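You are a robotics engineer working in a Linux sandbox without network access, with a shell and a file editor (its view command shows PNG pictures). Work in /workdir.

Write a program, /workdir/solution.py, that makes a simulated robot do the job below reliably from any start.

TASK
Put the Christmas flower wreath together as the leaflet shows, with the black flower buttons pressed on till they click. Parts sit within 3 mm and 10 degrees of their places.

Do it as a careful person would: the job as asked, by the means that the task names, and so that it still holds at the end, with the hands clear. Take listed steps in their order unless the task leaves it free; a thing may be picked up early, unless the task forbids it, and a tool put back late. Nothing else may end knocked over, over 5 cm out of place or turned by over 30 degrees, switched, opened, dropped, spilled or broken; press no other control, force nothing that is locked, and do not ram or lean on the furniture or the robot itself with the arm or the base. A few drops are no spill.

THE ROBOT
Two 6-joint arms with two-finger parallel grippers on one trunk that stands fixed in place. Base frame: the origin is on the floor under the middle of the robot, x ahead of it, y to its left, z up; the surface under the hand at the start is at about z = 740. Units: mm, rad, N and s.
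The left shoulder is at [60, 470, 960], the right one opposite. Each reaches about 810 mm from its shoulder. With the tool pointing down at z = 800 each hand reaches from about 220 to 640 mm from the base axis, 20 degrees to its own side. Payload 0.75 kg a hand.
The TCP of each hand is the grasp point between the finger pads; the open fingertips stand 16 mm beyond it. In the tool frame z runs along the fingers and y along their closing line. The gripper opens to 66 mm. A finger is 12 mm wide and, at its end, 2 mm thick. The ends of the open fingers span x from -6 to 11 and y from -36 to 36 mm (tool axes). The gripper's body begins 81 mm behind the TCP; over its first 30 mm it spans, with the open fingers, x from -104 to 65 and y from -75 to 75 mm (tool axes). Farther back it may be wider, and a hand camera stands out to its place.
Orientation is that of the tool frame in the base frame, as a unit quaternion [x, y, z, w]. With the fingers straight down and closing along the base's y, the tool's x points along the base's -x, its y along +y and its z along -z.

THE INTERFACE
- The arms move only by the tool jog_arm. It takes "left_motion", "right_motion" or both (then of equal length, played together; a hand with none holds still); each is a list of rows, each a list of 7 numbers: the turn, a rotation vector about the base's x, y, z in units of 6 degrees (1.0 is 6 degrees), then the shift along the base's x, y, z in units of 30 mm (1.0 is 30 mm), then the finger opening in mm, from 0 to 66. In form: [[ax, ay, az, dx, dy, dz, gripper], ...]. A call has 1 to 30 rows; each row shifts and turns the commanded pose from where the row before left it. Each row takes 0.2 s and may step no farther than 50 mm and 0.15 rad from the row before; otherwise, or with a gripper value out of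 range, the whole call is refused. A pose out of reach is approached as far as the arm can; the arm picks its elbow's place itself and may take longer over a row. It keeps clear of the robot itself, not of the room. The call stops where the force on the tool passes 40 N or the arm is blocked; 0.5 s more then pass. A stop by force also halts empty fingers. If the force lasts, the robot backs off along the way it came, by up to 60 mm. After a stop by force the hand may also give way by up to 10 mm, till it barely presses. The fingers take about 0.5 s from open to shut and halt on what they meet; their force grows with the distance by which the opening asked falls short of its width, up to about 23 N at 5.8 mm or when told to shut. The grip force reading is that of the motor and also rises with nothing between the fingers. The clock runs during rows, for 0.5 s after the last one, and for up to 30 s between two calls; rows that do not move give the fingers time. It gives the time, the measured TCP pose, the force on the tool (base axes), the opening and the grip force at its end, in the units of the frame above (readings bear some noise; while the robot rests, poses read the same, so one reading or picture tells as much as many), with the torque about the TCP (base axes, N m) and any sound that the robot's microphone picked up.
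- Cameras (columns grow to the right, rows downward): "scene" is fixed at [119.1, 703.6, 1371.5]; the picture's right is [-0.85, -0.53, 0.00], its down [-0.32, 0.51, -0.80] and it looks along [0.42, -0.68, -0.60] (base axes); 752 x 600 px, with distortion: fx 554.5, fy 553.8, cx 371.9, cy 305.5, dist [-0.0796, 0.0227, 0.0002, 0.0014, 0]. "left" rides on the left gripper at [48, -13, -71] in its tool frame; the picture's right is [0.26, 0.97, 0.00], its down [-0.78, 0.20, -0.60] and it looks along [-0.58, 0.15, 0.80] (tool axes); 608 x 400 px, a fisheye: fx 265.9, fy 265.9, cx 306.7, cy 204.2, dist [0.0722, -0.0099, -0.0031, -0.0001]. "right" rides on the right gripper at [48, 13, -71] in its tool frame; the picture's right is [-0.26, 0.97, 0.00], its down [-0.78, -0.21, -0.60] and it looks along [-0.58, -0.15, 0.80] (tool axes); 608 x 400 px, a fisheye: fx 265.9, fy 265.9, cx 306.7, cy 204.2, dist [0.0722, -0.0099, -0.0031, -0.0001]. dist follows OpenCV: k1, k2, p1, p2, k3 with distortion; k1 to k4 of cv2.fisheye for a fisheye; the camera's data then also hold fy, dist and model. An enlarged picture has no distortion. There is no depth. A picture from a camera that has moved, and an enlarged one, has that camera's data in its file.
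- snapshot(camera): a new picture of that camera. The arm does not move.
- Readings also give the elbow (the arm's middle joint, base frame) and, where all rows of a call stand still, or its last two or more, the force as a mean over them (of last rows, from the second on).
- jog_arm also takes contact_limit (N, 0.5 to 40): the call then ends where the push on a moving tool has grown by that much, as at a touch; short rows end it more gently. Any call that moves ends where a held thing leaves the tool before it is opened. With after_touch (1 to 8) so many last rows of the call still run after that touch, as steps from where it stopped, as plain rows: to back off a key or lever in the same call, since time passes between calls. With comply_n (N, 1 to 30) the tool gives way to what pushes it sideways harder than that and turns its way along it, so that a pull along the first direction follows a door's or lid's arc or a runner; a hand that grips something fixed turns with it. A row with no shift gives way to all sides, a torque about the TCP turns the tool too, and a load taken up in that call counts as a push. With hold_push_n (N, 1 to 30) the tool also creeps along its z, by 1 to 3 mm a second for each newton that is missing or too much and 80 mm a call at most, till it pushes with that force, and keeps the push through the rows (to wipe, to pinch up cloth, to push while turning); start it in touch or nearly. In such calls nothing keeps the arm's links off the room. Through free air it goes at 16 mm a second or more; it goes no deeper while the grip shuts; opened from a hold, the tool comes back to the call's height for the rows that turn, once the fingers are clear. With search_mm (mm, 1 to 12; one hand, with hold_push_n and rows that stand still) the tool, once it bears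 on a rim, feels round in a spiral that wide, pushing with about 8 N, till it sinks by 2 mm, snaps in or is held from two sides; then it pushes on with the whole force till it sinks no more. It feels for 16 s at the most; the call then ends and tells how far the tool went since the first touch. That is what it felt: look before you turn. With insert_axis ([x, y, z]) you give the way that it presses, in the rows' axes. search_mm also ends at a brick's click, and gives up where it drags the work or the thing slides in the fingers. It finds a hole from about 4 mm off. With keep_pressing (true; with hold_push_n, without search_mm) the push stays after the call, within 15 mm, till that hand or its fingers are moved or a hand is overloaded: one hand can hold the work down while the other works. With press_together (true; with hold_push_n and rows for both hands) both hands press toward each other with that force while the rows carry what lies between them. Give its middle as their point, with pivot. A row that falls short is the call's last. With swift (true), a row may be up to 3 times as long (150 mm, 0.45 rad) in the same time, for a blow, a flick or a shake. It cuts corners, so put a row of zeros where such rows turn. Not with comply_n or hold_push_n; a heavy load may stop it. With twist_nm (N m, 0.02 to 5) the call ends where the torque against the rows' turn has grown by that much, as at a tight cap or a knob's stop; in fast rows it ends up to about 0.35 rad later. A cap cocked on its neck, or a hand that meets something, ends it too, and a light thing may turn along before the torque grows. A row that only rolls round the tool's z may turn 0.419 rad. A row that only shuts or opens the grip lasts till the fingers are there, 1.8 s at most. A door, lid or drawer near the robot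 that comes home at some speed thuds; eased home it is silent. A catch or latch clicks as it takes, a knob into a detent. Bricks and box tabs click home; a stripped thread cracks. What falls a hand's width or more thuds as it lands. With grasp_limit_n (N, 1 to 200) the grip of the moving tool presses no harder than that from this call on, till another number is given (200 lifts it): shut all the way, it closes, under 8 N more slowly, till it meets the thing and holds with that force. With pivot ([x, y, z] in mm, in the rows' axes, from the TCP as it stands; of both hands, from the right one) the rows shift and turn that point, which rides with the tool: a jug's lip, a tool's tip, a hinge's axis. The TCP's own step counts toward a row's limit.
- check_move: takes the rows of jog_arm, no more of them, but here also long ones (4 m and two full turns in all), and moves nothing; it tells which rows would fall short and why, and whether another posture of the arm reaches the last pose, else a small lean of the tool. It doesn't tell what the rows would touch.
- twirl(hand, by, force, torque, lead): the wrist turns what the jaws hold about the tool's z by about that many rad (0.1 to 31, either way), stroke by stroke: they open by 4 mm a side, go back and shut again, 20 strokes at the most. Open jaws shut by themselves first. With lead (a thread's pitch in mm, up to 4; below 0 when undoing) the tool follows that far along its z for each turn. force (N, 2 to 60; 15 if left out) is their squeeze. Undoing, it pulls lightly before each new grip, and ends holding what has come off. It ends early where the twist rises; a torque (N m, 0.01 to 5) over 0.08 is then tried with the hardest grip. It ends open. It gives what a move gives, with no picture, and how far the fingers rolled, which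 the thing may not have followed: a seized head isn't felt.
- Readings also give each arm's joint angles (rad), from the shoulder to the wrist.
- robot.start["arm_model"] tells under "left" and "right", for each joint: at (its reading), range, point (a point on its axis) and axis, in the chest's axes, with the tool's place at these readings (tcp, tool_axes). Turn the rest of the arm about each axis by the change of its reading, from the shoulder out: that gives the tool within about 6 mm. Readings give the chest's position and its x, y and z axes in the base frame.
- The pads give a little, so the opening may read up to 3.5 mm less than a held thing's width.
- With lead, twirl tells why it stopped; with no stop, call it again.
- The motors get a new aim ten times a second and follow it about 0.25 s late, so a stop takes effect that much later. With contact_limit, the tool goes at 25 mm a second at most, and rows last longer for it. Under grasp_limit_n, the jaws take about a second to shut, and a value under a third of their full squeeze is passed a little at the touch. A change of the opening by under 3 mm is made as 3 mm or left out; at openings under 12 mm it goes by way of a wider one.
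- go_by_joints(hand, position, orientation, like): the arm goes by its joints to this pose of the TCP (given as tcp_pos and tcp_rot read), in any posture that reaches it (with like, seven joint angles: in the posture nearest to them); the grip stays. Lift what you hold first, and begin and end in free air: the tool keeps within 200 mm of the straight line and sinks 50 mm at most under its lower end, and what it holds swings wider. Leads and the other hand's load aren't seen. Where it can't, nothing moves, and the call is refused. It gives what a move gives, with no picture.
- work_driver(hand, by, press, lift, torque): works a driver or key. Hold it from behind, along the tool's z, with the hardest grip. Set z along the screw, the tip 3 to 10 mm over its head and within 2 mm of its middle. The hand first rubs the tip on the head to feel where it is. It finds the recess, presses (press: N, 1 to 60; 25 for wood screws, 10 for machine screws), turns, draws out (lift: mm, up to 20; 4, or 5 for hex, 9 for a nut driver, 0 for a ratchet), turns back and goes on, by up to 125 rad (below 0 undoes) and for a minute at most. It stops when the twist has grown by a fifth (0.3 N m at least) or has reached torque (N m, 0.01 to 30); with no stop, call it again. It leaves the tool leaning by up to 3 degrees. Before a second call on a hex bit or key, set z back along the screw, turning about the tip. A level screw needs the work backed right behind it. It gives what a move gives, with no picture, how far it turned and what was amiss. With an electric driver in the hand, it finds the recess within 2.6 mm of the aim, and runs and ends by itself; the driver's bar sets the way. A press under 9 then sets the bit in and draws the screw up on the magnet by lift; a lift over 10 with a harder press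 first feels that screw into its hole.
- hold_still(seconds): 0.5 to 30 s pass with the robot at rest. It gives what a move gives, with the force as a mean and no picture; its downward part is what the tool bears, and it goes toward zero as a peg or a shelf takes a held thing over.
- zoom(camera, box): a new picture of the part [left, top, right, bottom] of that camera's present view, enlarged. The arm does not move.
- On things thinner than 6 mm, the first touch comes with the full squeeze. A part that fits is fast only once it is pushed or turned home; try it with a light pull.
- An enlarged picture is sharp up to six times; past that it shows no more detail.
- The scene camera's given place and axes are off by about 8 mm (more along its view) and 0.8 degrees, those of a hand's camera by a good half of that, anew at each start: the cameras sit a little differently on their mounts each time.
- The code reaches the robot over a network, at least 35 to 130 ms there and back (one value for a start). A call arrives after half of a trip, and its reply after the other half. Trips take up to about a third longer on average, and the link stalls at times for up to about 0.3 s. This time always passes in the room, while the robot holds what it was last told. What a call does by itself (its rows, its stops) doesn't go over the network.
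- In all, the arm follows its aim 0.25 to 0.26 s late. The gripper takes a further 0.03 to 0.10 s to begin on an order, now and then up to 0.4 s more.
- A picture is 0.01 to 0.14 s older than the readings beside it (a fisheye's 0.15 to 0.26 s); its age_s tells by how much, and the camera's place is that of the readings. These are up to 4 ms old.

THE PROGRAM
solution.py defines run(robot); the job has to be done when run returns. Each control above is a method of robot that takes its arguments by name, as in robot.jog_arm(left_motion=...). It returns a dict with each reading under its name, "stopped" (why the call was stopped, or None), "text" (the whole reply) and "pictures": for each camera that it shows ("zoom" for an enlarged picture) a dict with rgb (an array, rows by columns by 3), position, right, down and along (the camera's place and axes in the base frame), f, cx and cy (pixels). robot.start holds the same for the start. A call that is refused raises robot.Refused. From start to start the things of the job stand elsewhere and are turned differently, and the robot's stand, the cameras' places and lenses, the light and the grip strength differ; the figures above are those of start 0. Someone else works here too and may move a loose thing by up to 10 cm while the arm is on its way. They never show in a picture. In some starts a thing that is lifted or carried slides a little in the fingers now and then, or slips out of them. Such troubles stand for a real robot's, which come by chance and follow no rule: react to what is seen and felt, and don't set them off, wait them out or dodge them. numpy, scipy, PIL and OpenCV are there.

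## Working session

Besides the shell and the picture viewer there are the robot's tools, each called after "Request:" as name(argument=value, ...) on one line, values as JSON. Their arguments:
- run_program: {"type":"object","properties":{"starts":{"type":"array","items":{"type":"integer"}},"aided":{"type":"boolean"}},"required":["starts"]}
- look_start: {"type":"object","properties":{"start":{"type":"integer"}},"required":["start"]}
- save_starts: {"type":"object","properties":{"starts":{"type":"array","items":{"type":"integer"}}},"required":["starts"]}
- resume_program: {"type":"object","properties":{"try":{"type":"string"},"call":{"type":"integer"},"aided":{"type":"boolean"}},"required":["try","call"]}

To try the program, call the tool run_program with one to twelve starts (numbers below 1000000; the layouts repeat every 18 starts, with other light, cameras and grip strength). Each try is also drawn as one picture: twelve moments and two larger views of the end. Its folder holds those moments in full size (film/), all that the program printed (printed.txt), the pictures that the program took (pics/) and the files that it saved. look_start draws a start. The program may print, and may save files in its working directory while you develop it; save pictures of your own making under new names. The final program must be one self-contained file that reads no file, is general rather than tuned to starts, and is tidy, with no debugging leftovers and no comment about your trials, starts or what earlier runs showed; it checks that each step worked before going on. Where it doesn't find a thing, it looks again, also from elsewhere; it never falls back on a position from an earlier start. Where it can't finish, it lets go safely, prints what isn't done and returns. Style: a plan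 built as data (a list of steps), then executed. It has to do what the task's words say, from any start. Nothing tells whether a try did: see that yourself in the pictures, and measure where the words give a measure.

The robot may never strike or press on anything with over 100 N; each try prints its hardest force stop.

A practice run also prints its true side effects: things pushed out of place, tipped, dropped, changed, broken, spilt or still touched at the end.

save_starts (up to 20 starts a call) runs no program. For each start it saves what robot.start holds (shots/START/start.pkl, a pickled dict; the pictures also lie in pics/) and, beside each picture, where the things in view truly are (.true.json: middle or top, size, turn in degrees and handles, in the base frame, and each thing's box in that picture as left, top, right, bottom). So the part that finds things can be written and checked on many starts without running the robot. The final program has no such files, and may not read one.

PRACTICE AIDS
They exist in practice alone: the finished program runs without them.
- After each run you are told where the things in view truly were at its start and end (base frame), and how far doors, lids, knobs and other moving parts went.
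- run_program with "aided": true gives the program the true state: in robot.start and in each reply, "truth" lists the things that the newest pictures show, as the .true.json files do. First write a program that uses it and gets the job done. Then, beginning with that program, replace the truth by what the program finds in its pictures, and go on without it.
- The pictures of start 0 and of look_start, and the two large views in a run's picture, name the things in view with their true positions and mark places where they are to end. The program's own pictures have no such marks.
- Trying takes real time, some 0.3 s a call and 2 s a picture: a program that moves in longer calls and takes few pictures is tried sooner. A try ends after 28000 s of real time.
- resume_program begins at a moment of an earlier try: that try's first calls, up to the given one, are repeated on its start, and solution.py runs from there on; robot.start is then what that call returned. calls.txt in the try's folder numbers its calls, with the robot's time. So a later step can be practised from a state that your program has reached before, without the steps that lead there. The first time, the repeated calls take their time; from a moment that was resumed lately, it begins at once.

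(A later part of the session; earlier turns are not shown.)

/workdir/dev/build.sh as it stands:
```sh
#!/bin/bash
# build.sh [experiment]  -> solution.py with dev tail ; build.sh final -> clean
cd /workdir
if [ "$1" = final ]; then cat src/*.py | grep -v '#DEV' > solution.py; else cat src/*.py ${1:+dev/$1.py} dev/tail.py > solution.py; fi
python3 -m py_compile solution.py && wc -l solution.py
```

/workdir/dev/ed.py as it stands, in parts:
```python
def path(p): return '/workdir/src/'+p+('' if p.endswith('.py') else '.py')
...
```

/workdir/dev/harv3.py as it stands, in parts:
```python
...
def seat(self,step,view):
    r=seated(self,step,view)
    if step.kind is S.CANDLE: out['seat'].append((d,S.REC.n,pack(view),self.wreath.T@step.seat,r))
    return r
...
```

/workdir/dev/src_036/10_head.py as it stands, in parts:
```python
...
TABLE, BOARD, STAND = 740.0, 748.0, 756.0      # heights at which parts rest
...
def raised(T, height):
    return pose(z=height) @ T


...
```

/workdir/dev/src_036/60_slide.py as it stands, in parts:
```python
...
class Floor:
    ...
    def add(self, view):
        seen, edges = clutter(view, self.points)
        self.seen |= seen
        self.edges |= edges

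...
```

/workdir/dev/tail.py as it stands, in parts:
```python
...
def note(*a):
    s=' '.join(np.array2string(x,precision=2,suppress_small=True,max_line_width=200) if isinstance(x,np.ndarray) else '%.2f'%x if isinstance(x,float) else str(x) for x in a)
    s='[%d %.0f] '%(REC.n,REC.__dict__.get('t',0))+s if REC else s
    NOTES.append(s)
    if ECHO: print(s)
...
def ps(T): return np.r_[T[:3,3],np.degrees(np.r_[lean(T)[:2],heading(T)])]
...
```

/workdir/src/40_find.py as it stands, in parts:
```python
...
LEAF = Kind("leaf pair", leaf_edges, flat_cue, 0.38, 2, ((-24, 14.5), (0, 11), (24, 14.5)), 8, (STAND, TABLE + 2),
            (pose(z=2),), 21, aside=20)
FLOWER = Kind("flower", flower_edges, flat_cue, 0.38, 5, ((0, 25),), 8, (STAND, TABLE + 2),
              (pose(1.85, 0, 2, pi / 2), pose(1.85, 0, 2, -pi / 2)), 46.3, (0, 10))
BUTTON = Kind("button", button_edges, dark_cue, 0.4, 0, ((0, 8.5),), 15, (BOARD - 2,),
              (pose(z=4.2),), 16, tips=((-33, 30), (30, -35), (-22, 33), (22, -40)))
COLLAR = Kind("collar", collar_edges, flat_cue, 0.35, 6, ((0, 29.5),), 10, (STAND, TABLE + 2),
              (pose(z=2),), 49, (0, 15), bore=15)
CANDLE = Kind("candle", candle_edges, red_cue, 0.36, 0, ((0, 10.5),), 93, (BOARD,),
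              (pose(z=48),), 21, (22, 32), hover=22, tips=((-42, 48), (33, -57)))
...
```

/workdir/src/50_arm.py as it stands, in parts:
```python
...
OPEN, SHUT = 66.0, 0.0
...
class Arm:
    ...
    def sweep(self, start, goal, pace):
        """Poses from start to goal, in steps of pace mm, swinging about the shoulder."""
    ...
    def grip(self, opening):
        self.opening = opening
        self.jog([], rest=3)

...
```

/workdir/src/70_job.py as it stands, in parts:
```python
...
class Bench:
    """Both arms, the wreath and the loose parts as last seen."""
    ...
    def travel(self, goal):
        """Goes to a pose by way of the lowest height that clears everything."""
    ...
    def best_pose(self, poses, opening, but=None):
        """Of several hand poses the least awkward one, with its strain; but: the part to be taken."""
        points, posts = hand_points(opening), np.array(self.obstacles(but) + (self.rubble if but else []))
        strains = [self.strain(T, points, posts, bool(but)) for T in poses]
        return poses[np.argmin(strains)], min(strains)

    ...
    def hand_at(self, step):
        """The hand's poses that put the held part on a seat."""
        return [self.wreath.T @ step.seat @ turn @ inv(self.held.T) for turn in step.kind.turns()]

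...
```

Request:
resume_program(try="032_start115", call=196)

```text
start 115: the program ran to its end; ended at 621 s after 233 calls; force stops 0; side effects: none; picture: runs/038_start115/film.png
truly, at the start (base frame, mm): wreath ring middle [479.0, 57.0, 759.0], turned 16.0 degrees; wooden leaf pair middle [412.0, 479.0, 760.0], turned 178.0 degrees; pink wooden flower middle [580.0, 411.0, 760.0], turned 88.0 degrees; holly collar middle [391.0, -186.0, 761.0], turned 120.0 degrees; red battery candle middle [566.0, -151.0, 794.0], turned 90.0 degrees; wooden leaf pair middle [410.0, 415.0, 760.0], turned 178.0 degrees; orange wooden flower middle [505.0, 477.0, 760.0], turned 113.0 degrees; holly collar middle [392.0, -286.0, 761.0], turned 120.0 degrees; red battery candle middle [566.0, -207.0, 794.0], turned 90.0 degrees; wooden leaf pair middle [407.0, 351.0, 760.0], turned 178.0 degrees; teal wooden flower middle [500.0, 349.0, 760.0], turned 138.0 degrees; holly collar middle [481.0, -185.0, 761.0], turned 120.0 degrees; red battery candle middle [566.0, -263.0, 794.0], turned 90.0 degrees; wooden leaf pair middle [405.0, 287.0, 760.0], turned 178.0 degrees; yellow wooden flower middle [573.0, 282.0, 760.0], turned 163.0 degrees; holly collar middle [482.0, -285.0, 761.0], turned 120.0 degrees
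truly, at the end (base frame, mm): wreath ring middle [438.0, 29.0, 759.0], turned 131.0 degrees; wooden leaf pair middle [493.0, -52.0, 758.0], turned -179.0 degrees; pink wooden flower middle [580.0, 411.0, 760.0], turned 88.0 degrees; holly collar middle [391.0, -186.0, 761.0], turned 120.0 degrees; wooden leaf pair middle [357.0, -42.0, 758.0], turned 91.0 degrees; orange wooden flower middle [505.0, 477.0, 760.0], turned 113.0 degrees; holly collar middle [392.0, -286.0, 761.0], turned 120.0 degrees; wooden leaf pair middle [365.0, 94.0, 758.0], turned -179.0 degrees; teal wooden flower middle [500.0, 349.0, 760.0], turned 138.0 degrees; holly collar middle [481.0, -185.0, 761.0], turned 120.0 degrees; wooden leaf pair middle [502.0, 86.0, 758.0], turned 90.0 degrees; yellow wooden flower middle [573.0, 282.0, 760.0], turned 163.0 degrees; holly collar middle [482.0, -285.0, 761.0], turned 120.0 degrees; flower button middle [504.0, 412.0, 763.0], turned 88.0 degrees; flower button middle [662.0, 460.0, 747.0], turned 68.0 degrees; flower button middle [335.0, 331.0, 747.0], turned 177.0 degrees
The wreath is complete.
```

```bash
cd /workdir && cat > dev/x6.py <<'E'

# experiment: let go of some parts on the way to the ring
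import random
_place=Bench.place
def place(self, step):
    arm,kind=self.arm,step.kind
    rnd=self.__dict__.setdefault('rnd',random.Random(int(self.robot.start['left_tcp_pos'][0]*10+self.robot.start['right_tcp_pos'][1]*1000)))
    dropped=self.__dict__.setdefault('dropped',set())
    if kind not in dropped and rnd.random()<CHANCE[kind]:
        dropped.add(kind)
        goal=raised(self.best_pose(self.hand_at(step),kind.width+8)[0],step.entry-step.seat[2,3]+32)
        f=rnd.random(); path=arm.sweep(arm.pose,goal,10); T=path[int(f*len(path))]
        if f>0.15: self.travel(raised(T,max(0,(TABLE+(115 if kind is CANDLE else 60))-T[2,3])))
        note('STOP (test) DROP',kind.name,step.colour,f,ps(arm.pose))
        arm.grip(kind.width+10); arm.grip(SHUT)
    _place(self,step)
Bench.place=place
CHANCE={LEAF:.2,FLOWER:.2,BUTTON:.15,COLLAR:.25,CANDLE:.5}
E
dev/build.sh x6
```

```text
2143 solution.py
```

Request:
run_program(starts=[306,307,308,309,310,311,312,313,315,317,319,321])

```text
start 306: the program ran to its end; ended at 2733 s after 1809 calls; force stops 0; side effects: none; picture: runs/039_start306/film.png
truly, at the start (base frame, mm): wreath ring middle [527.0, -50.0, 759.0], turned -88.0 degrees; wooden leaf pair middle [363.0, 386.0, 760.0], turned -171.0 degrees; pink wooden flower middle [541.0, 350.0, 760.0], turned 99.0 degrees; holly collar middle [369.0, -314.0, 761.0], turned 131.0 degrees; red battery candle middle [535.0, -248.0, 794.0], turned 101.0 degrees; wooden leaf pair middle [373.0, 323.0, 760.0], turned -171.0 degrees; orange wooden flower middle [455.0, 402.0, 760.0], turned 124.0 degrees; holly collar middle [388.0, -412.0, 761.0], turned 131.0 degrees; red battery candle middle [545.0, -303.0, 794.0], turned 101.0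 degrees; wooden leaf pair middle [383.0, 260.0, 760.0], turned -171.0 degrees; teal wooden flower middle [475.0, 275.0, 760.0], turned 149.0 degrees; holly collar middle [458.0, -297.0, 761.0], turned 131.0 degrees; red battery candle middle [556.0, -358.0, 794.0], turned 101.0 degrees; wooden leaf pair middle [393.0, 196.0, 760.0], turned -171.0 degrees; yellow wooden flower middle [559.0, 222.0, 760.0], turned 174.0 degrees; holly collar middle [476.0, -395.0, 761.0], turned 131.0 degrees
truly, at the end (base frame, mm): wreath ring middle [426.0, -80.0, 759.0], turned 52.0 degrees; wooden leaf pair middle [357.0, -150.0, 758.0], turned 102.0 degrees; pink wooden flower middle [494.0, -134.0, 766.0], turned -38.0 degrees; holly collar middle [513.0, -62.0, 759.0], turned 7.0 degrees; red battery candle middle [514.0, -61.0, 801.0], turned 121.0 degrees; wooden leaf pair middle [341.0, -13.0, 758.0], turned -168.0 degrees; orange wooden flower middle [478.0, 4.0, 766.0], turned 51.0 degrees; holly collar middle [405.0, 23.0, 759.0], turned -83.0 degrees; red battery candle middle [429.0, -169.0, 801.0], turned -163.0 degrees; wooden leaf pair middle [493.0, -133.0, 758.0], turned 12.0 degrees; teal wooden flower middle [340.0, -13.0, 766.0], turned 143.0 degrees; holly collar middle [429.0, -170.0, 759.0], turned 157.0 degrees; red battery candle middle [406.0, 23.0, 801.0], turned 107.0 degrees; wooden leaf pair middle [477.0, 3.0, 758.0], turned -78.0 degrees; yellow wooden flower middle [358.0, -151.0, 766.0], turned -56.0 degrees; holly collar middle [321.0, -84.0, 759.0], turned -173.0 degrees
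Stopped, because no loose candle is to be seen.
Not mounted: a candle

start 307: the program ran to its end; ended at 1314 s after 861 calls; force stops 0; side effects: none; picture: runs/039_start307/film.png
truly, at the start (base frame, mm): wreath ring middle [434.0, 46.0, 759.0], turned -87.0 degrees; wooden leaf pair middle [305.0, 444.0, 760.0], turned -176.0 degrees; pink wooden flower middle [480.0, 395.0, 760.0], turned 94.0 degrees; holly collar middle [355.0, -251.0, 761.0], turned 133.0 degrees; red battery candle middle [517.0, -177.0, 794.0], turned 103.0 degrees; wooden leaf pair middle [310.0, 380.0, 760.0], turned -176.0 degrees; orange wooden flower middle [398.0, 453.0, 760.0], turned 119.0 degrees; holly collar middle [379.0, -349.0, 761.0], turned 133.0 degrees; red battery candle middle [531.0, -232.0, 794.0], turned 103.0 degrees; wooden leaf pair middle [315.0, 317.0, 760.0], turned -176.0 degrees; teal wooden flower middle [408.0, 325.0, 760.0], turned 144.0 degrees; holly collar middle [443.0, -230.0, 761.0], turned 133.0 degrees; red battery candle middle [544.0, -286.0, 794.0], turned 103.0 degrees; wooden leaf pair middle [320.0, 253.0, 760.0], turned -176.0 degrees; yellow wooden flower middle [488.0, 266.0, 760.0], turned 169.0 degrees; holly collar middle [466.0, -328.0, 761.0], turned 133.0 degrees
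truly, at the end (base frame, mm): wreath ring middle [404.0, 52.0, 759.0], turned 53.0 degrees; wooden leaf pair middle [337.0, -20.0, 758.0], turned -77.0 degrees; pink wooden flower middle [473.0, 2.0, 766.0], turned 107.0 degrees; holly collar middle [355.0, -251.0, 761.0], turned 133.0 degrees; red battery candle middle [517.0, -177.0, 794.0], turned 103.0 degrees; wooden leaf pair middle [473.0, 0.0, 758.0], turned -166.0 degrees; orange wooden flower middle [454.0, 137.0, 766.0], turned 53.0 degrees; holly collar middle [379.0, -349.0, 761.0], turned 133.0 degrees; red battery candle middle [531.0, -232.0, 794.0], turned 103.0 degrees; wooden leaf pair middle [318.0, 116.0, 758.0], turned 13.0 degrees; teal wooden flower middle [320.0, 116.0, 766.0], turned -1.0 degrees; holly collar middle [443.0, -230.0, 761.0], turned 133.0 degrees; wooden leaf pair middle [453.0, 136.0, 758.0], turned 103.0 degrees; yellow wooden flower middle [338.0, -21.0, 766.0], turned -55.0 degrees; red battery candle middle [557.0, -341.0, 794.0], turned 103.0 degrees; flower button middle [337.0, -20.0, 777.0], turned 170.0 degrees
Stopped, because the button is not between the fingers.
Not mounted: a button
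Not mounted: a collar
Not mounted: a collar
Not mounted: a collar
Not mounted: a collar
Not mounted: a candle
Not mounted: a candle
Not mounted: a candle
Not mounted: a candle

start 308: the program ran to its end; ended at 1517 s after 1047 calls; force stops 0; side effects: none; picture: runs/039_start308/film.png
truly, at the start (base frame, mm): wreath ring middle [488.0, -1.0, 759.0], turned -93.0 degrees; wooden leaf pair middle [355.0, 399.0, 760.0], turned -180.0 degrees; pink wooden flower middle [525.0, 337.0, 760.0], turned 90.0 degrees; holly collar middle [335.0, -240.0, 761.0], turned 119.0 degrees; red battery candle middle [511.0, -210.0, 794.0], turned 89.0 degrees; wooden leaf pair middle [355.0, 335.0, 760.0], turned -180.0 degrees; orange wooden flower middle [448.0, 401.0, 760.0], turned 115.0 degrees; holly collar middle [333.0, -340.0, 761.0], turned 119.0 degrees; red battery candle middle [509.0, -266.0, 794.0], turned 89.0 degrees; wooden leaf pair middle [355.0, 271.0, 760.0], turned -180.0 degrees; teal wooden flower middle [448.0, 272.0, 760.0], turned 140.0 degrees; holly collar middle [425.0, -242.0, 761.0], turned 119.0 degrees; red battery candle middle [508.0, -322.0, 794.0], turned 89.0 degrees; wooden leaf pair middle [355.0, 207.0, 760.0], turned -180.0 degrees; yellow wooden flower middle [523.0, 208.0, 760.0], turned 165.0 degrees; holly collar middle [423.0, -342.0, 761.0], turned 119.0 degrees
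truly, at the end (base frame, mm): wreath ring middle [380.0, -28.0, 759.0], turned 141.0 degrees; wooden leaf pair middle [433.0, 39.0, 758.0], turned 101.0 degrees; pink wooden flower middle [435.0, 39.0, 766.0], turned -21.0 degrees; holly collar middle [470.0, -25.0, 759.0], turned -53.0 degrees; red battery candle middle [384.0, -133.0, 801.0], turned 65.0 degrees; wooden leaf pair middle [449.0, -97.0, 758.0], turned 11.0 degrees; orange wooden flower middle [296.0, 25.0, 766.0], turned 142.0 degrees; holly collar middle [277.0, -47.0, 759.0], turned -173.0 degrees; red battery candle middle [277.0, -47.0, 801.0], turned 52.0 degrees; wooden leaf pair middle [298.0, 24.0, 758.0], turned -168.0 degrees; teal wooden flower middle [311.0, -113.0, 766.0], turned -129.0 degrees; holly collar middle [384.0, -133.0, 759.0], turned 156.0 degrees; red battery candle middle [469.0, -25.0, 801.0], turned 80.0 degrees; wooden leaf pair middle [313.0, -112.0, 758.0], turned -77.0 degrees; yellow wooden flower middle [451.0, -96.0, 766.0], turned 33.0 degrees; holly collar middle [363.0, 60.0, 759.0], turned -24.0 degrees
The wreath is complete.

start 309: the program ran to its end; ended at 1535 s after 903 calls; force stops 0; side effects: none; picture: runs/039_start309/film.png
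truly, at the start (base frame, mm): wreath ring middle [518.0, 57.0, 759.0], turned 86.0 degrees; wooden leaf pair middle [347.0, 469.0, 760.0], turned -178.0 degrees; pink wooden flower middle [519.0, 412.0, 760.0], turned 92.0 degrees; holly collar middle [359.0, -216.0, 761.0], turned 137.0 degrees; red battery candle middle [517.0, -133.0, 794.0], turned 107.0 degrees; wooden leaf pair middle [349.0, 405.0, 760.0], turned -178.0 degrees; orange wooden flower middle [440.0, 473.0, 760.0], turned 117.0 degrees; holly collar middle [388.0, -312.0, 761.0], turned 137.0 degrees; red battery candle middle [533.0, -187.0, 794.0], turned 107.0 degrees; wooden leaf pair middle [351.0, 341.0, 760.0], turned -178.0 degrees; teal wooden flower middle [444.0, 345.0, 760.0], turned 142.0 degrees; holly collar middle [445.0, -190.0, 761.0], turned 137.0 degrees; red battery candle middle [549.0, -240.0, 794.0], turned 107.0 degrees; wooden leaf pair middle [353.0, 277.0, 760.0], turned -178.0 degrees; yellow wooden flower middle [521.0, 283.0, 760.0], turned 167.0 degrees; holly collar middle [474.0, -286.0, 761.0], turned 137.0 degrees
truly, at the end (base frame, mm): wreath ring middle [374.0, 70.0, 759.0], turned -44.0 degrees; wooden leaf pair middle [449.0, 148.0, 758.0], turned -83.0 degrees; pink wooden flower middle [519.0, 412.0, 760.0], turned 92.0 degrees; holly collar middle [359.0, -216.0, 761.0], turned 137.0 degrees; red battery candle middle [517.0, -133.0, 794.0], turned 107.0 degrees; wooden leaf pair middle [494.0, 205.0, 753.0], turned 168.0 degrees; orange wooden flower middle [440.0, 474.0, 760.0], turned 117.0 degrees; holly collar middle [388.0, -312.0, 761.0], turned 137.0 degrees; red battery candle middle [533.0, -187.0, 794.0], turned 107.0 degrees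; wooden leaf pair middle [312.0, 145.0, 758.0], turned -174.0 degrees; teal wooden flower middle [443.0, 345.0, 760.0], turned 142.0 degrees; holly collar middle [445.0, -190.0, 761.0], turned 137.0 degrees; red battery candle middle [549.0, -240.0, 794.0], turned 107.0 degrees; wooden leaf pair middle [451.0, 10.0, 758.0], turned 6.0 degrees; yellow wooden flower middle [521.0, 283.0, 760.0], turned 167.0 degrees; holly collar middle [474.0, -286.0, 761.0], turned 137.0 degrees
Stopped, because the leaf pair is not where it was.
Not mounted: a leaf pair
Not mounted: pink flower
Not mounted: orange flower
Not mounted: teal flower
Not mounted: yellow flower
Not mounted: a button
Not mounted: a button
Not mounted: a button
Not mounted: a button
Not mounted: a collar
Not mounted: a collar
Not mounted: a collar
Not mounted: a collar
Not mounted: a candle
Not mounted: a candle
Not mounted: a candle
Not mounted: a candle

start 310: the program ran to its end; ended at 519 s after 350 calls; force stops 0; side effects: none; picture: runs/039_start310/film.png
truly, at the start (base frame, mm): wreath ring middle [475.0, 12.0, 759.0], turned 15.0 degrees; wooden leaf pair middle [346.0, 442.0, 760.0], turned -179.0 degrees; pink wooden flower middle [517.0, 383.0, 760.0], turned 91.0 degrees; holly collar middle [345.0, -240.0, 761.0], turned 120.0 degrees; red battery candle middle [520.0, -206.0, 794.0], turned 90.0 degrees; wooden leaf pair middle [347.0, 378.0, 760.0], turned -179.0 degrees; orange wooden flower middle [439.0, 446.0, 760.0], turned 116.0 degrees; holly collar middle [345.0, -340.0, 761.0], turned 120.0 degrees; red battery candle middle [520.0, -262.0, 794.0], turned 90.0 degrees; wooden leaf pair middle [348.0, 314.0, 760.0], turned -179.0 degrees; teal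 wooden flower middle [441.0, 317.0, 760.0], turned 141.0 degrees; holly collar middle [435.0, -240.0, 761.0], turned 120.0 degrees; red battery candle middle [520.0, -318.0, 794.0], turned 90.0 degrees; wooden leaf pair middle [349.0, 250.0, 760.0], turned -179.0 degrees; yellow wooden flower middle [517.0, 254.0, 760.0], turned 166.0 degrees; holly collar middle [435.0, -340.0, 761.0], turned 120.0 degrees
truly, at the end (base frame, mm): wreath ring middle [374.0, 81.0, 759.0], turned -134.0 degrees; wooden leaf pair middle [411.0, 284.0, 752.0], turned 145.0 degrees; pink wooden flower middle [517.0, 383.0, 760.0], turned 91.0 degrees; holly collar middle [345.0, -240.0, 761.0], turned 120.0 degrees; red battery candle middle [520.0, -206.0, 794.0], turned 90.0 degrees; wooden leaf pair middle [313.0, 140.0, 758.0], turned -173.0 degrees; orange wooden flower middle [439.0, 446.0, 760.0], turned 116.0 degrees; holly collar middle [345.0, -340.0, 761.0], turned 120.0 degrees; red battery candle middle [520.0, -262.0, 794.0], turned 90.0 degrees; wooden leaf pair middle [449.0, 144.0, 758.0], turned 96.0 degrees; teal wooden flower middle [441.0, 318.0, 760.0], turned 134.0 degrees; holly collar middle [435.0, -240.0, 761.0], turned 120.0 degrees; red battery candle middle [520.0, -318.0, 794.0], turned 90.0 degrees; wooden leaf pair middle [452.0, 6.0, 758.0], turned 4.0 degrees; yellow wooden flower middle [517.0, 254.0, 760.0], turned 166.0 degrees; holly collar middle [435.0, -340.0, 761.0], turned 120.0 degrees
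Stopped, because the leaf pair is out of reach.
Not mounted: a leaf pair
Not mounted: pink flower
Not mounted: orange flower
Not mounted: teal flower
Not mounted: yellow flower
Not mounted: a button
Not mounted: a button
Not mounted: a button
Not mounted: a button
Not mounted: a collar
Not mounted: a collar
Not mounted: a collar
Not mounted: a collar
Not mounted: a candle
Not mounted: a candle
Not mounted: a candle
Not mounted: a candle

start 311: the program ran to its end; ended at 1307 s after 829 calls; force stops 0; side effects: none; picture: runs/039_start311/film.png
truly, at the start (base frame, mm): wreath ring middle [427.0, 84.0, 759.0], turned 178.0 degrees; wooden leaf pair middle [330.0, 554.0, 760.0], turned 178.0 degrees; pink wooden flower middle [497.0, 485.0, 760.0], turned 88.0 degrees; holly collar middle [329.0, -156.0, 761.0], turned 124.0 degrees; red battery candle middle [501.0, -110.0, 794.0], turned 94.0 degrees; wooden leaf pair middle [327.0, 490.0, 760.0], turned 178.0 degrees; orange wooden flower middle [423.0, 552.0, 760.0], turned 113.0 degrees; holly collar middle [336.0, -255.0, 761.0], turned 124.0 degrees; red battery candle middle [505.0, -166.0, 794.0], turned 94.0 degrees; wooden leaf pair middle [325.0, 426.0, 760.0], turned 178.0 degrees; teal wooden flower middle [418.0, 424.0, 760.0], turned 138.0 degrees; holly collar middle [419.0, -149.0, 761.0], turned 124.0 degrees; red battery candle middle [509.0, -222.0, 794.0], turned 94.0 degrees; wooden leaf pair middle [323.0, 362.0, 760.0], turned 178.0 degrees; yellow wooden flower middle [491.0, 356.0, 760.0], turned 163.0 degrees; holly collar middle [426.0, -249.0, 761.0], turned 124.0 degrees
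truly, at the end (base frame, mm): wreath ring middle [379.0, 167.0, 759.0], turned 179.0 degrees; wooden leaf pair middle [379.0, 59.0, 758.0], turned 140.0 degrees; pink wooden flower middle [382.0, 254.0, 766.0], turned 19.0 degrees; holly collar middle [329.0, -156.0, 761.0], turned 124.0 degrees; red battery candle middle [501.0, -110.0, 794.0], turned 94.0 degrees; wooden leaf pair middle [380.0, 254.0, 758.0], turned 140.0 degrees; orange wooden flower middle [284.0, 157.0, 766.0], turned -37.0 degrees; holly collar middle [336.0, -255.0, 761.0], turned 124.0 degrees; red battery candle middle [505.0, -166.0, 794.0], turned 94.0 degrees; wooden leaf pair middle [282.0, 157.0, 758.0], turned 48.0 degrees; teal wooden flower middle [380.0, 61.0, 766.0], turned 54.0 degrees; holly collar middle [419.0, -149.0, 761.0], turned 124.0 degrees; red battery candle middle [509.0, -222.0, 794.0], turned 94.0 degrees; wooden leaf pair middle [476.0, 156.0, 758.0], turned -130.0 degrees; yellow wooden flower middle [475.0, 155.0, 766.0], turned -144.0 degrees; holly collar middle [426.0, -249.0, 761.0], turned 124.0 degrees
Stopped, because the button is not where it was.
Not mounted: a button
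Not mounted: a collar
Not mounted: a collar
Not mounted: a collar
Not mounted: a collar
Not mounted: a candle
Not mounted: a candle
Not mounted: a candle
Not mounted: a candle

start 312: the program ran to its end; ended at 494 s after 337 calls; force stops 0; side effects: none; picture: runs/039_start312/film.png
truly, at the start (base frame, mm): wreath ring middle [441.0, 91.0, 759.0], turned -88.0 degrees; wooden leaf pair middle [318.0, 514.0, 760.0], turned 179.0 degrees; pink wooden flower middle [487.0, 448.0, 760.0], turned 89.0 degrees; holly collar middle [363.0, -131.0, 761.0], turned 118.0 degrees; red battery candle middle [540.0, -105.0, 794.0], turned 88.0 degrees; wooden leaf pair middle [317.0, 450.0, 760.0], turned 179.0 degrees; orange wooden flower middle [411.0, 514.0, 760.0], turned 114.0 degrees; holly collar middle [359.0, -231.0, 761.0], turned 118.0 degrees; red battery candle middle [537.0, -161.0, 794.0], turned 88.0 degrees; wooden leaf pair middle [316.0, 386.0, 760.0], turned 179.0 degrees; teal wooden flower middle [408.0, 385.0, 760.0], turned 139.0 degrees; holly collar middle [453.0, -135.0, 761.0], turned 118.0 degrees; red battery candle middle [535.0, -217.0, 794.0], turned 88.0 degrees; wooden leaf pair middle [315.0, 322.0, 760.0], turned 179.0 degrees; yellow wooden flower middle [483.0, 319.0, 760.0], turned 164.0 degrees; holly collar middle [449.0, -235.0, 761.0], turned 118.0 degrees
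truly, at the end (base frame, mm): wreath ring middle [414.0, 106.0, 759.0], turned 31.0 degrees; wooden leaf pair middle [458.0, 32.0, 758.0], turned 174.0 degrees; pink wooden flower middle [490.0, 443.0, 760.0], turned 89.0 degrees; holly collar middle [363.0, -131.0, 761.0], turned 118.0 degrees; red battery candle middle [540.0, -105.0, 794.0], turned 88.0 degrees; wooden leaf pair middle [396.0, 334.0, 752.0], turned -179.0 degrees; orange wooden flower middle [414.0, 509.0, 760.0], turned 114.0 degrees; holly collar middle [359.0, -231.0, 761.0], turned 118.0 degrees; red battery candle middle [537.0, -161.0, 794.0], turned 88.0 degrees; wooden leaf pair middle [358.0, 199.0, 758.0], turned 171.0 degrees; teal wooden flower middle [412.0, 371.0, 762.0], turned 122.0 degrees; holly collar middle [453.0, -135.0, 761.0], turned 118.0 degrees; red battery candle middle [535.0, -217.0, 794.0], turned 88.0 degrees; wooden leaf pair middle [325.0, 65.0, 758.0], turned -99.0 degrees; yellow wooden flower middle [485.0, 314.0, 760.0], turned 164.0 degrees; holly collar middle [449.0, -235.0, 761.0], turned 118.0 degrees
Stopped, because the leaf pair is out of reach.
Not mounted: a leaf pair
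Not mounted: pink flower
Not mounted: orange flower
Not mounted: teal flower
Not mounted: yellow flower
Not mounted: a button
Not mounted: a button
Not mounted: a button
Not mounted: a button
Not mounted: a collar
Not mounted: a collar
Not mounted: a collar
Not mounted: a collar
Not mounted: a candle
Not mounted: a candle
Not mounted: a candle
Not mounted: a candle

start 313: the program ran to its end; ended at 619 s after 406 calls; force stops 0; side effects: none; picture: runs/039_start313/film.png
truly, at the start (base frame, mm): wreath ring middle [479.0, 58.0, 759.0], turned 16.0 degrees; wooden leaf pair middle [412.0, 479.0, 760.0], turned 178.0 degrees; pink wooden flower middle [579.0, 411.0, 760.0], turned 88.0 degrees; holly collar middle [391.0, -186.0, 761.0], turned 120.0 degrees; red battery candle middle [566.0, -150.0, 794.0], turned 90.0 degrees; wooden leaf pair middle [409.0, 415.0, 760.0], turned 178.0 degrees; orange wooden flower middle [505.0, 477.0, 760.0], turned 113.0 degrees; holly collar middle [392.0, -286.0, 761.0], turned 120.0 degrees; red battery candle middle [566.0, -206.0, 794.0], turned 90.0 degrees; wooden leaf pair middle [407.0, 351.0, 760.0], turned 178.0 degrees; teal wooden flower middle [500.0, 349.0, 760.0], turned 138.0 degrees; holly collar middle [481.0, -185.0, 761.0], turned 120.0 degrees; red battery candle middle [567.0, -262.0, 794.0], turned 90.0 degrees; wooden leaf pair middle [405.0, 287.0, 760.0], turned 178.0 degrees; yellow wooden flower middle [573.0, 282.0, 760.0], turned 163.0 degrees; holly collar middle [482.0, -285.0, 761.0], turned 120.0 degrees
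truly, at the end (base frame, mm): wreath ring middle [479.0, 58.0, 759.0], turned 16.0 degrees; wooden leaf pair middle [412.0, 480.0, 760.0], turned 178.0 degrees; pink wooden flower middle [579.0, 411.0, 760.0], turned 88.0 degrees; holly collar middle [391.0, -186.0, 761.0], turned 120.0 degrees; red battery candle middle [566.0, -150.0, 794.0], turned 90.0 degrees; wooden leaf pair middle [459.0, 182.0, 758.0], turned 157.0 degrees; orange wooden flower middle [505.0, 478.0, 760.0], turned 113.0 degrees; holly collar middle [392.0, -286.0, 761.0], turned 120.0 degrees; red battery candle middle [566.0, -206.0, 794.0], turned 90.0 degrees; wooden leaf pair middle [407.0, 352.0, 760.0], turned 178.0 degrees; teal wooden flower middle [500.0, 350.0, 760.0], turned 138.0 degrees; holly collar middle [481.0, -185.0, 761.0], turned 120.0 degrees; red battery candle middle [567.0, -262.0, 794.0], turned 90.0 degrees; wooden leaf pair middle [451.0, 671.0, 744.0], turned -146.0 degrees; yellow wooden flower middle [573.0, 282.0, 760.0], turned 163.0 degrees; holly collar middle [482.0, -285.0, 761.0], turned 120.0 degrees
Stopped, because the seat is out of reach.
Not mounted: a leaf pair
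Not mounted: a leaf pair
Not mounted: a leaf pair
Not mounted: a leaf pair
Not mounted: pink flower
Not mounted: orange flower
Not mounted: teal flower
Not mounted: yellow flower
Not mounted: a button
Not mounted: a button
Not mounted: a button
Not mounted: a button
Not mounted: a collar
Not mounted: a collar
Not mounted: a collar
Not mounted: a collar
Not mounted: a candle
Not mounted: a candle
Not mounted: a candle
Not mounted: a candle

start 315: the program ran to its end; ended at 1027 s after 625 calls; force stops 2, the hardest at 46 N; side effects: none; picture: runs/039_start315/film.png
truly, at the start (base frame, mm): wreath ring middle [528.0, -56.0, 759.0], turned -83.0 degrees; wooden leaf pair middle [367.0, 381.0, 760.0], turned -173.0 degrees; pink wooden flower middle [543.0, 339.0, 760.0], turned 97.0 degrees; holly collar middle [386.0, -290.0, 761.0], turned 117.0 degrees; red battery candle middle [562.0, -263.0, 794.0], turned 87.0 degrees; wooden leaf pair middle [374.0, 318.0, 760.0], turned -173.0 degrees; orange wooden flower middle [460.0, 393.0, 760.0], turned 122.0 degrees; holly collar middle [381.0, -389.0, 761.0], turned 117.0 degrees; red battery candle middle [559.0, -319.0, 794.0], turned 87.0 degrees; wooden leaf pair middle [382.0, 254.0, 760.0], turned -173.0 degrees; teal wooden flower middle [474.0, 266.0, 760.0], turned 147.0 degrees; holly collar middle [475.0, -294.0, 761.0], turned 117.0 degrees; red battery candle middle [557.0, -375.0, 794.0], turned 87.0 degrees; wooden leaf pair middle [389.0, 191.0, 760.0], turned -173.0 degrees; yellow wooden flower middle [556.0, 210.0, 760.0], turned 172.0 degrees; holly collar middle [471.0, -393.0, 761.0], turned 117.0 degrees
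truly, at the end (base frame, mm): wreath ring middle [433.0, 14.0, 759.0], turned 87.0 degrees; wooden leaf pair middle [519.0, 10.0, 758.0], turned -133.0 degrees; pink wooden flower middle [543.0, 339.0, 760.0], turned 96.0 degrees; holly collar middle [386.0, -290.0, 761.0], turned 117.0 degrees; red battery candle middle [562.0, -263.0, 794.0], turned 87.0 degrees; wooden leaf pair middle [477.0, 158.0, 748.0], turned 174.0 degrees; orange wooden flower middle [460.0, 394.0, 760.0], turned 121.0 degrees; holly collar middle [381.0, -389.0, 761.0], turned 117.0 degrees; red battery candle middle [559.0, -319.0, 794.0], turned 87.0 degrees; wooden leaf pair middle [427.0, 111.0, 758.0], turned 138.0 degrees; teal wooden flower middle [474.0, 266.0, 760.0], turned 146.0 degrees; holly collar middle [475.0, -294.0, 761.0], turned 117.0 degrees; red battery candle middle [557.0, -375.0, 794.0], turned 87.0 degrees; wooden leaf pair middle [417.0, -82.0, 758.0], turned -43.0 degrees; yellow wooden flower middle [556.0, 211.0, 760.0], turned 171.0 degrees; holly collar middle [471.0, -393.0, 761.0], turned 117.0 degrees
Stopped, because the hand was stopped on its way down.
Not mounted: a leaf pair
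Not mounted: pink flower
Not mounted: orange flower
Not mounted: teal flower
Not mounted: yellow flower
Not mounted: a button
Not mounted: a button
Not mounted: a button
Not mounted: a button
Not mounted: a collar
Not mounted: a collar
Not mounted: a collar
Not mounted: a collar
Not mounted: a candle
Not mounted: a candle
Not mounted: a candle
Not mounted: a candle

start 317: the program ran to its end; ended at 1573 s after 1098 calls; force stops 0; side effects: none; picture: runs/039_start317/film.png
truly, at the start (base frame, mm): wreath ring middle [438.0, 83.0, 759.0], turned -92.0 degrees; wooden leaf pair middle [323.0, 537.0, 760.0], turned -175.0 degrees; pink wooden flower middle [498.0, 489.0, 760.0], turned 95.0 degrees; holly collar middle [359.0, -138.0, 761.0], turned 120.0 degrees; red battery candle middle [534.0, -105.0, 794.0], turned 90.0 degrees; wooden leaf pair middle [329.0, 473.0, 760.0], turned -175.0 degrees; orange wooden flower middle [416.0, 546.0, 760.0], turned 120.0 degrees; holly collar middle [358.0, -238.0, 761.0], turned 120.0 degrees; red battery candle middle [534.0, -161.0, 794.0], turned 90.0 degrees; wooden leaf pair middle [334.0, 409.0, 760.0], turned -175.0 degrees; teal wooden flower middle [427.0, 418.0, 760.0], turned 145.0 degrees; holly collar middle [449.0, -139.0, 761.0], turned 120.0 degrees; red battery candle middle [533.0, -217.0, 794.0], turned 90.0 degrees; wooden leaf pair middle [340.0, 346.0, 760.0], turned -175.0 degrees; yellow wooden flower middle [508.0, 360.0, 760.0], turned 170.0 degrees; holly collar middle [448.0, -239.0, 761.0], turned 120.0 degrees
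truly, at the end (base frame, mm): wreath ring middle [367.0, 161.0, 759.0], turned -138.0 degrees; wooden leaf pair middle [446.0, 218.0, 758.0], turned 92.0 degrees; pink wooden flower middle [309.0, 223.0, 766.0], turned -84.0 degrees; holly collar middle [370.0, 56.0, 759.0], turned 147.0 degrees; red battery candle middle [471.0, 148.0, 801.0], turned -109.0 degrees; wooden leaf pair middle [309.0, 225.0, 758.0], turned 2.0 degrees; orange wooden flower middle [304.0, 89.0, 766.0], turned 6.0 degrees; holly collar middle [471.0, 148.0, 759.0], turned -123.0 degrees; red battery candle middle [278.0, 158.0, 801.0], turned 10.0 degrees; wooden leaf pair middle [439.0, 81.0, 758.0], turned 2.0 degrees; teal wooden flower middle [441.0, 80.0, 766.0], turned -46.0 degrees; holly collar middle [379.0, 250.0, 759.0], turned -33.0 degrees; red battery candle middle [379.0, 250.0, 801.0], turned 26.0 degrees; wooden leaf pair middle [302.0, 88.0, 758.0], turned -88.0 degrees; yellow wooden flower middle [446.0, 217.0, 766.0], turned -102.0 degrees; holly collar middle [278.0, 158.0, 759.0], turned 57.0 degrees
The wreath is complete.

start 319: the program ran to its end; ended at 2124 s after 1458 calls; force stops 0; side effects: none; picture: runs/039_start319/film.png
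truly, at the start (base frame, mm): wreath ring middle [426.0, -63.0, 759.0], turned -93.0 degrees; wooden leaf pair middle [314.0, 375.0, 760.0], turned 174.0 degrees; pink wooden flower middle [477.0, 295.0, 760.0], turned 84.0 degrees; holly collar middle [306.0, -292.0, 761.0], turned 119.0 degrees; red battery candle middle [482.0, -260.0, 794.0], turned 89.0 degrees; wooden leaf pair middle [308.0, 311.0, 760.0], turned 174.0 degrees; orange wooden flower middle [407.0, 367.0, 760.0], turned 109.0 degrees; holly collar middle [305.0, -392.0, 761.0], turned 119.0 degrees; red battery candle middle [481.0, -316.0, 794.0], turned 89.0 degrees; wooden leaf pair middle [301.0, 247.0, 760.0], turned 174.0 degrees; teal wooden flower middle [393.0, 239.0, 760.0], turned 134.0 degrees; holly collar middle [396.0, -293.0, 761.0], turned 119.0 degrees; red battery candle middle [481.0, -372.0, 794.0], turned 89.0 degrees; wooden leaf pair middle [295.0, 184.0, 760.0], turned 174.0 degrees; yellow wooden flower middle [462.0, 167.0, 760.0], turned 159.0 degrees; holly collar middle [395.0, -393.0, 761.0], turned 119.0 degrees
truly, at the end (base frame, mm): wreath ring middle [392.0, -75.0, 759.0], turned 42.0 degrees; wooden leaf pair middle [320.0, 5.0, 758.0], turned -178.0 degrees; pink wooden flower middle [450.0, -137.0, 766.0], turned 97.0 degrees; holly collar middle [482.0, -72.0, 759.0], turned -123.0 degrees; red battery candle middle [380.0, -164.0, 801.0], turned 58.0 degrees; wooden leaf pair middle [313.0, -132.0, 758.0], turned 93.0 degrees; orange wooden flower middle [458.0, 0.0, 766.0], turned 40.0 degrees; holly collar middle [288.0, -63.0, 759.0], turned 57.0 degrees; red battery candle middle [288.0, -62.0, 801.0], turned 28.0 degrees; wooden leaf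 pair middle [456.0, -1.0, 758.0], turned 90.0 degrees; teal wooden flower middle [321.0, 4.0, 766.0], turned -11.0 degrees; holly collar middle [380.0, -164.0, 759.0], turned 147.0 degrees; red battery candle middle [481.0, -71.0, 801.0], turned 60.0 degrees; wooden leaf pair middle [450.0, -139.0, 758.0], turned -178.0 degrees; yellow wooden flower middle [314.0, -134.0, 766.0], turned -67.0 degrees; holly collar middle [389.0, 30.0, 759.0], turned -33.0 degrees
The wreath is complete.

start 321: the program ran to its end; ended at 2217 s after 1428 calls; force stops 0; side effects: none; picture: runs/039_start321/film.png
truly, at the start (base frame, mm): wreath ring middle [438.0, 117.0, 759.0], turned -177.0 degrees; wooden leaf pair middle [358.0, 517.0, 760.0], turned -178.0 degrees; pink wooden flower middle [530.0, 461.0, 760.0], turned 92.0 degrees; holly collar middle [358.0, -123.0, 761.0], turned 109.0 degrees; red battery candle middle [537.0, -122.0, 794.0], turned 79.0 degrees; wooden leaf pair middle [361.0, 453.0, 760.0], turned -178.0 degrees; orange wooden flower middle [451.0, 522.0, 760.0], turned 117.0 degrees; holly collar middle [340.0, -221.0, 761.0], turned 109.0 degrees; red battery candle middle [526.0, -177.0, 794.0], turned 79.0 degrees; wooden leaf pair middle [363.0, 389.0, 760.0], turned -178.0 degrees; teal wooden flower middle [456.0, 394.0, 760.0], turned 142.0 degrees; holly collar middle [447.0, -140.0, 761.0], turned 109.0 degrees; red battery candle middle [516.0, -232.0, 794.0], turned 79.0 degrees; wooden leaf pair middle [365.0, 325.0, 760.0], turned -178.0 degrees; yellow wooden flower middle [534.0, 332.0, 760.0], turned 167.0 degrees; holly collar middle [428.0, -238.0, 761.0], turned 109.0 degrees
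truly, at the end (base frame, mm): wreath ring middle [390.0, 102.0, 759.0], turned 140.0 degrees; wooden leaf pair middle [445.0, 167.0, 758.0], turned 97.0 degrees; pink wooden flower middle [444.0, 167.0, 766.0], turned -166.0 degrees; holly collar middle [374.0, 190.0, 759.0], turned -85.0 degrees; red battery candle middle [374.0, 190.0, 801.0], turned -108.0 degrees; wooden leaf pair middle [308.0, 155.0, 758.0], turned 10.0 degrees; orange wooden flower middle [307.0, 157.0, 766.0], turned 140.0 degrees; holly collar middle [392.0, -3.0, 759.0], turned 155.0 degrees; red battery candle middle [480.0, 102.0, 801.0], turned -153.0 degrees; wooden leaf pair middle [321.0, 19.0, 758.0], turned 100.0 degrees; teal wooden flower middle [320.0, 20.0, 766.0], turned 86.0 degrees; holly collar middle [479.0, 101.0, 759.0], turned -115.0 degrees; red battery candle middle [392.0, -3.0, 801.0], turned -122.0 degrees; wooden leaf pair middle [457.0, 31.0, 758.0], turned -170.0 degrees; yellow wooden flower middle [455.0, 31.0, 766.0], turned 176.0 degrees; holly collar middle [286.0, 85.0, 759.0], turned 64.0 degrees
Stopped, because the hand was stopped on its way down.
Not mounted: a candle
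```

```bash
cd /workdir; ls; wc -l src/*; cat dev/build.sh; cat dev/x6.py; cat dev/n.sh
```

```text
__pycache__
dev
pics
runs
shots
solution.py
src
start0
   96 src/10_head.py
  266 src/20_shapes.py
  144 src/30_vision.py
  361 src/40_find.py
  314 src/50_arm.py
  104 src/60_slide.py
  796 src/70_job.py
 2081 total
#!/bin/bash
# build.sh [experiment]  -> solution.py with dev tail ; build.sh final -> clean
cd /workdir
if [ "$1" = final ]; then cat src/*.py | grep -v '#DEV' > solution.py; else cat src/*.py ${1:+dev/$1.py} dev/tail.py > solution.py; fi
python3 -m py_compile solution.py && wc -l solution.py

# experiment: let go of some parts on the way to the ring
import random
_place=Bench.place
def place(self, step):
    arm,kind=self.arm,step.kind
    rnd=self.__dict__.setdefault('rnd',random.Random(int(self.robot.start['left_tcp_pos'][0]*10+self.robot.start['right_tcp_pos'][1]*1000)))
    dropped=self.__dict__.setdefault('dropped',set())
    if kind not in dropped and rnd.random()<CHANCE[kind]:
        dropped.add(kind)
        goal=raised(self.best_pose(self.hand_at(step),kind.width+8)[0],step.entry-step.seat[2,3]+32)
        f=rnd.random(); path=arm.sweep(arm.pose,goal,10); T=path[int(f*len(path))]
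        if f>0.15: self.travel(raised(T,max(0,(TABLE+(115 if kind is CANDLE else 60))-T[2,3])))
        note('STOP (test) DROP',kind.name,step.colour,f,ps(arm.pose))
        arm.grip(kind.width+10); arm.grip(SHUT)
    _place(self,step)
Bench.place=place
CHANCE={LEAF:.2,FLOWER:.2,BUTTON:.15,COLLAR:.25,CANDLE:.5}
#!/bin/bash
# n.sh run [extra pattern] : short notes
grep -E "STEP|TROUBLE|STOP|CHECK|HEARD|REFUSED|Error|cpu|plan|spot${2:+|$2}" /workdir/runs/$1*/notes.txt | cut -c1-170
```

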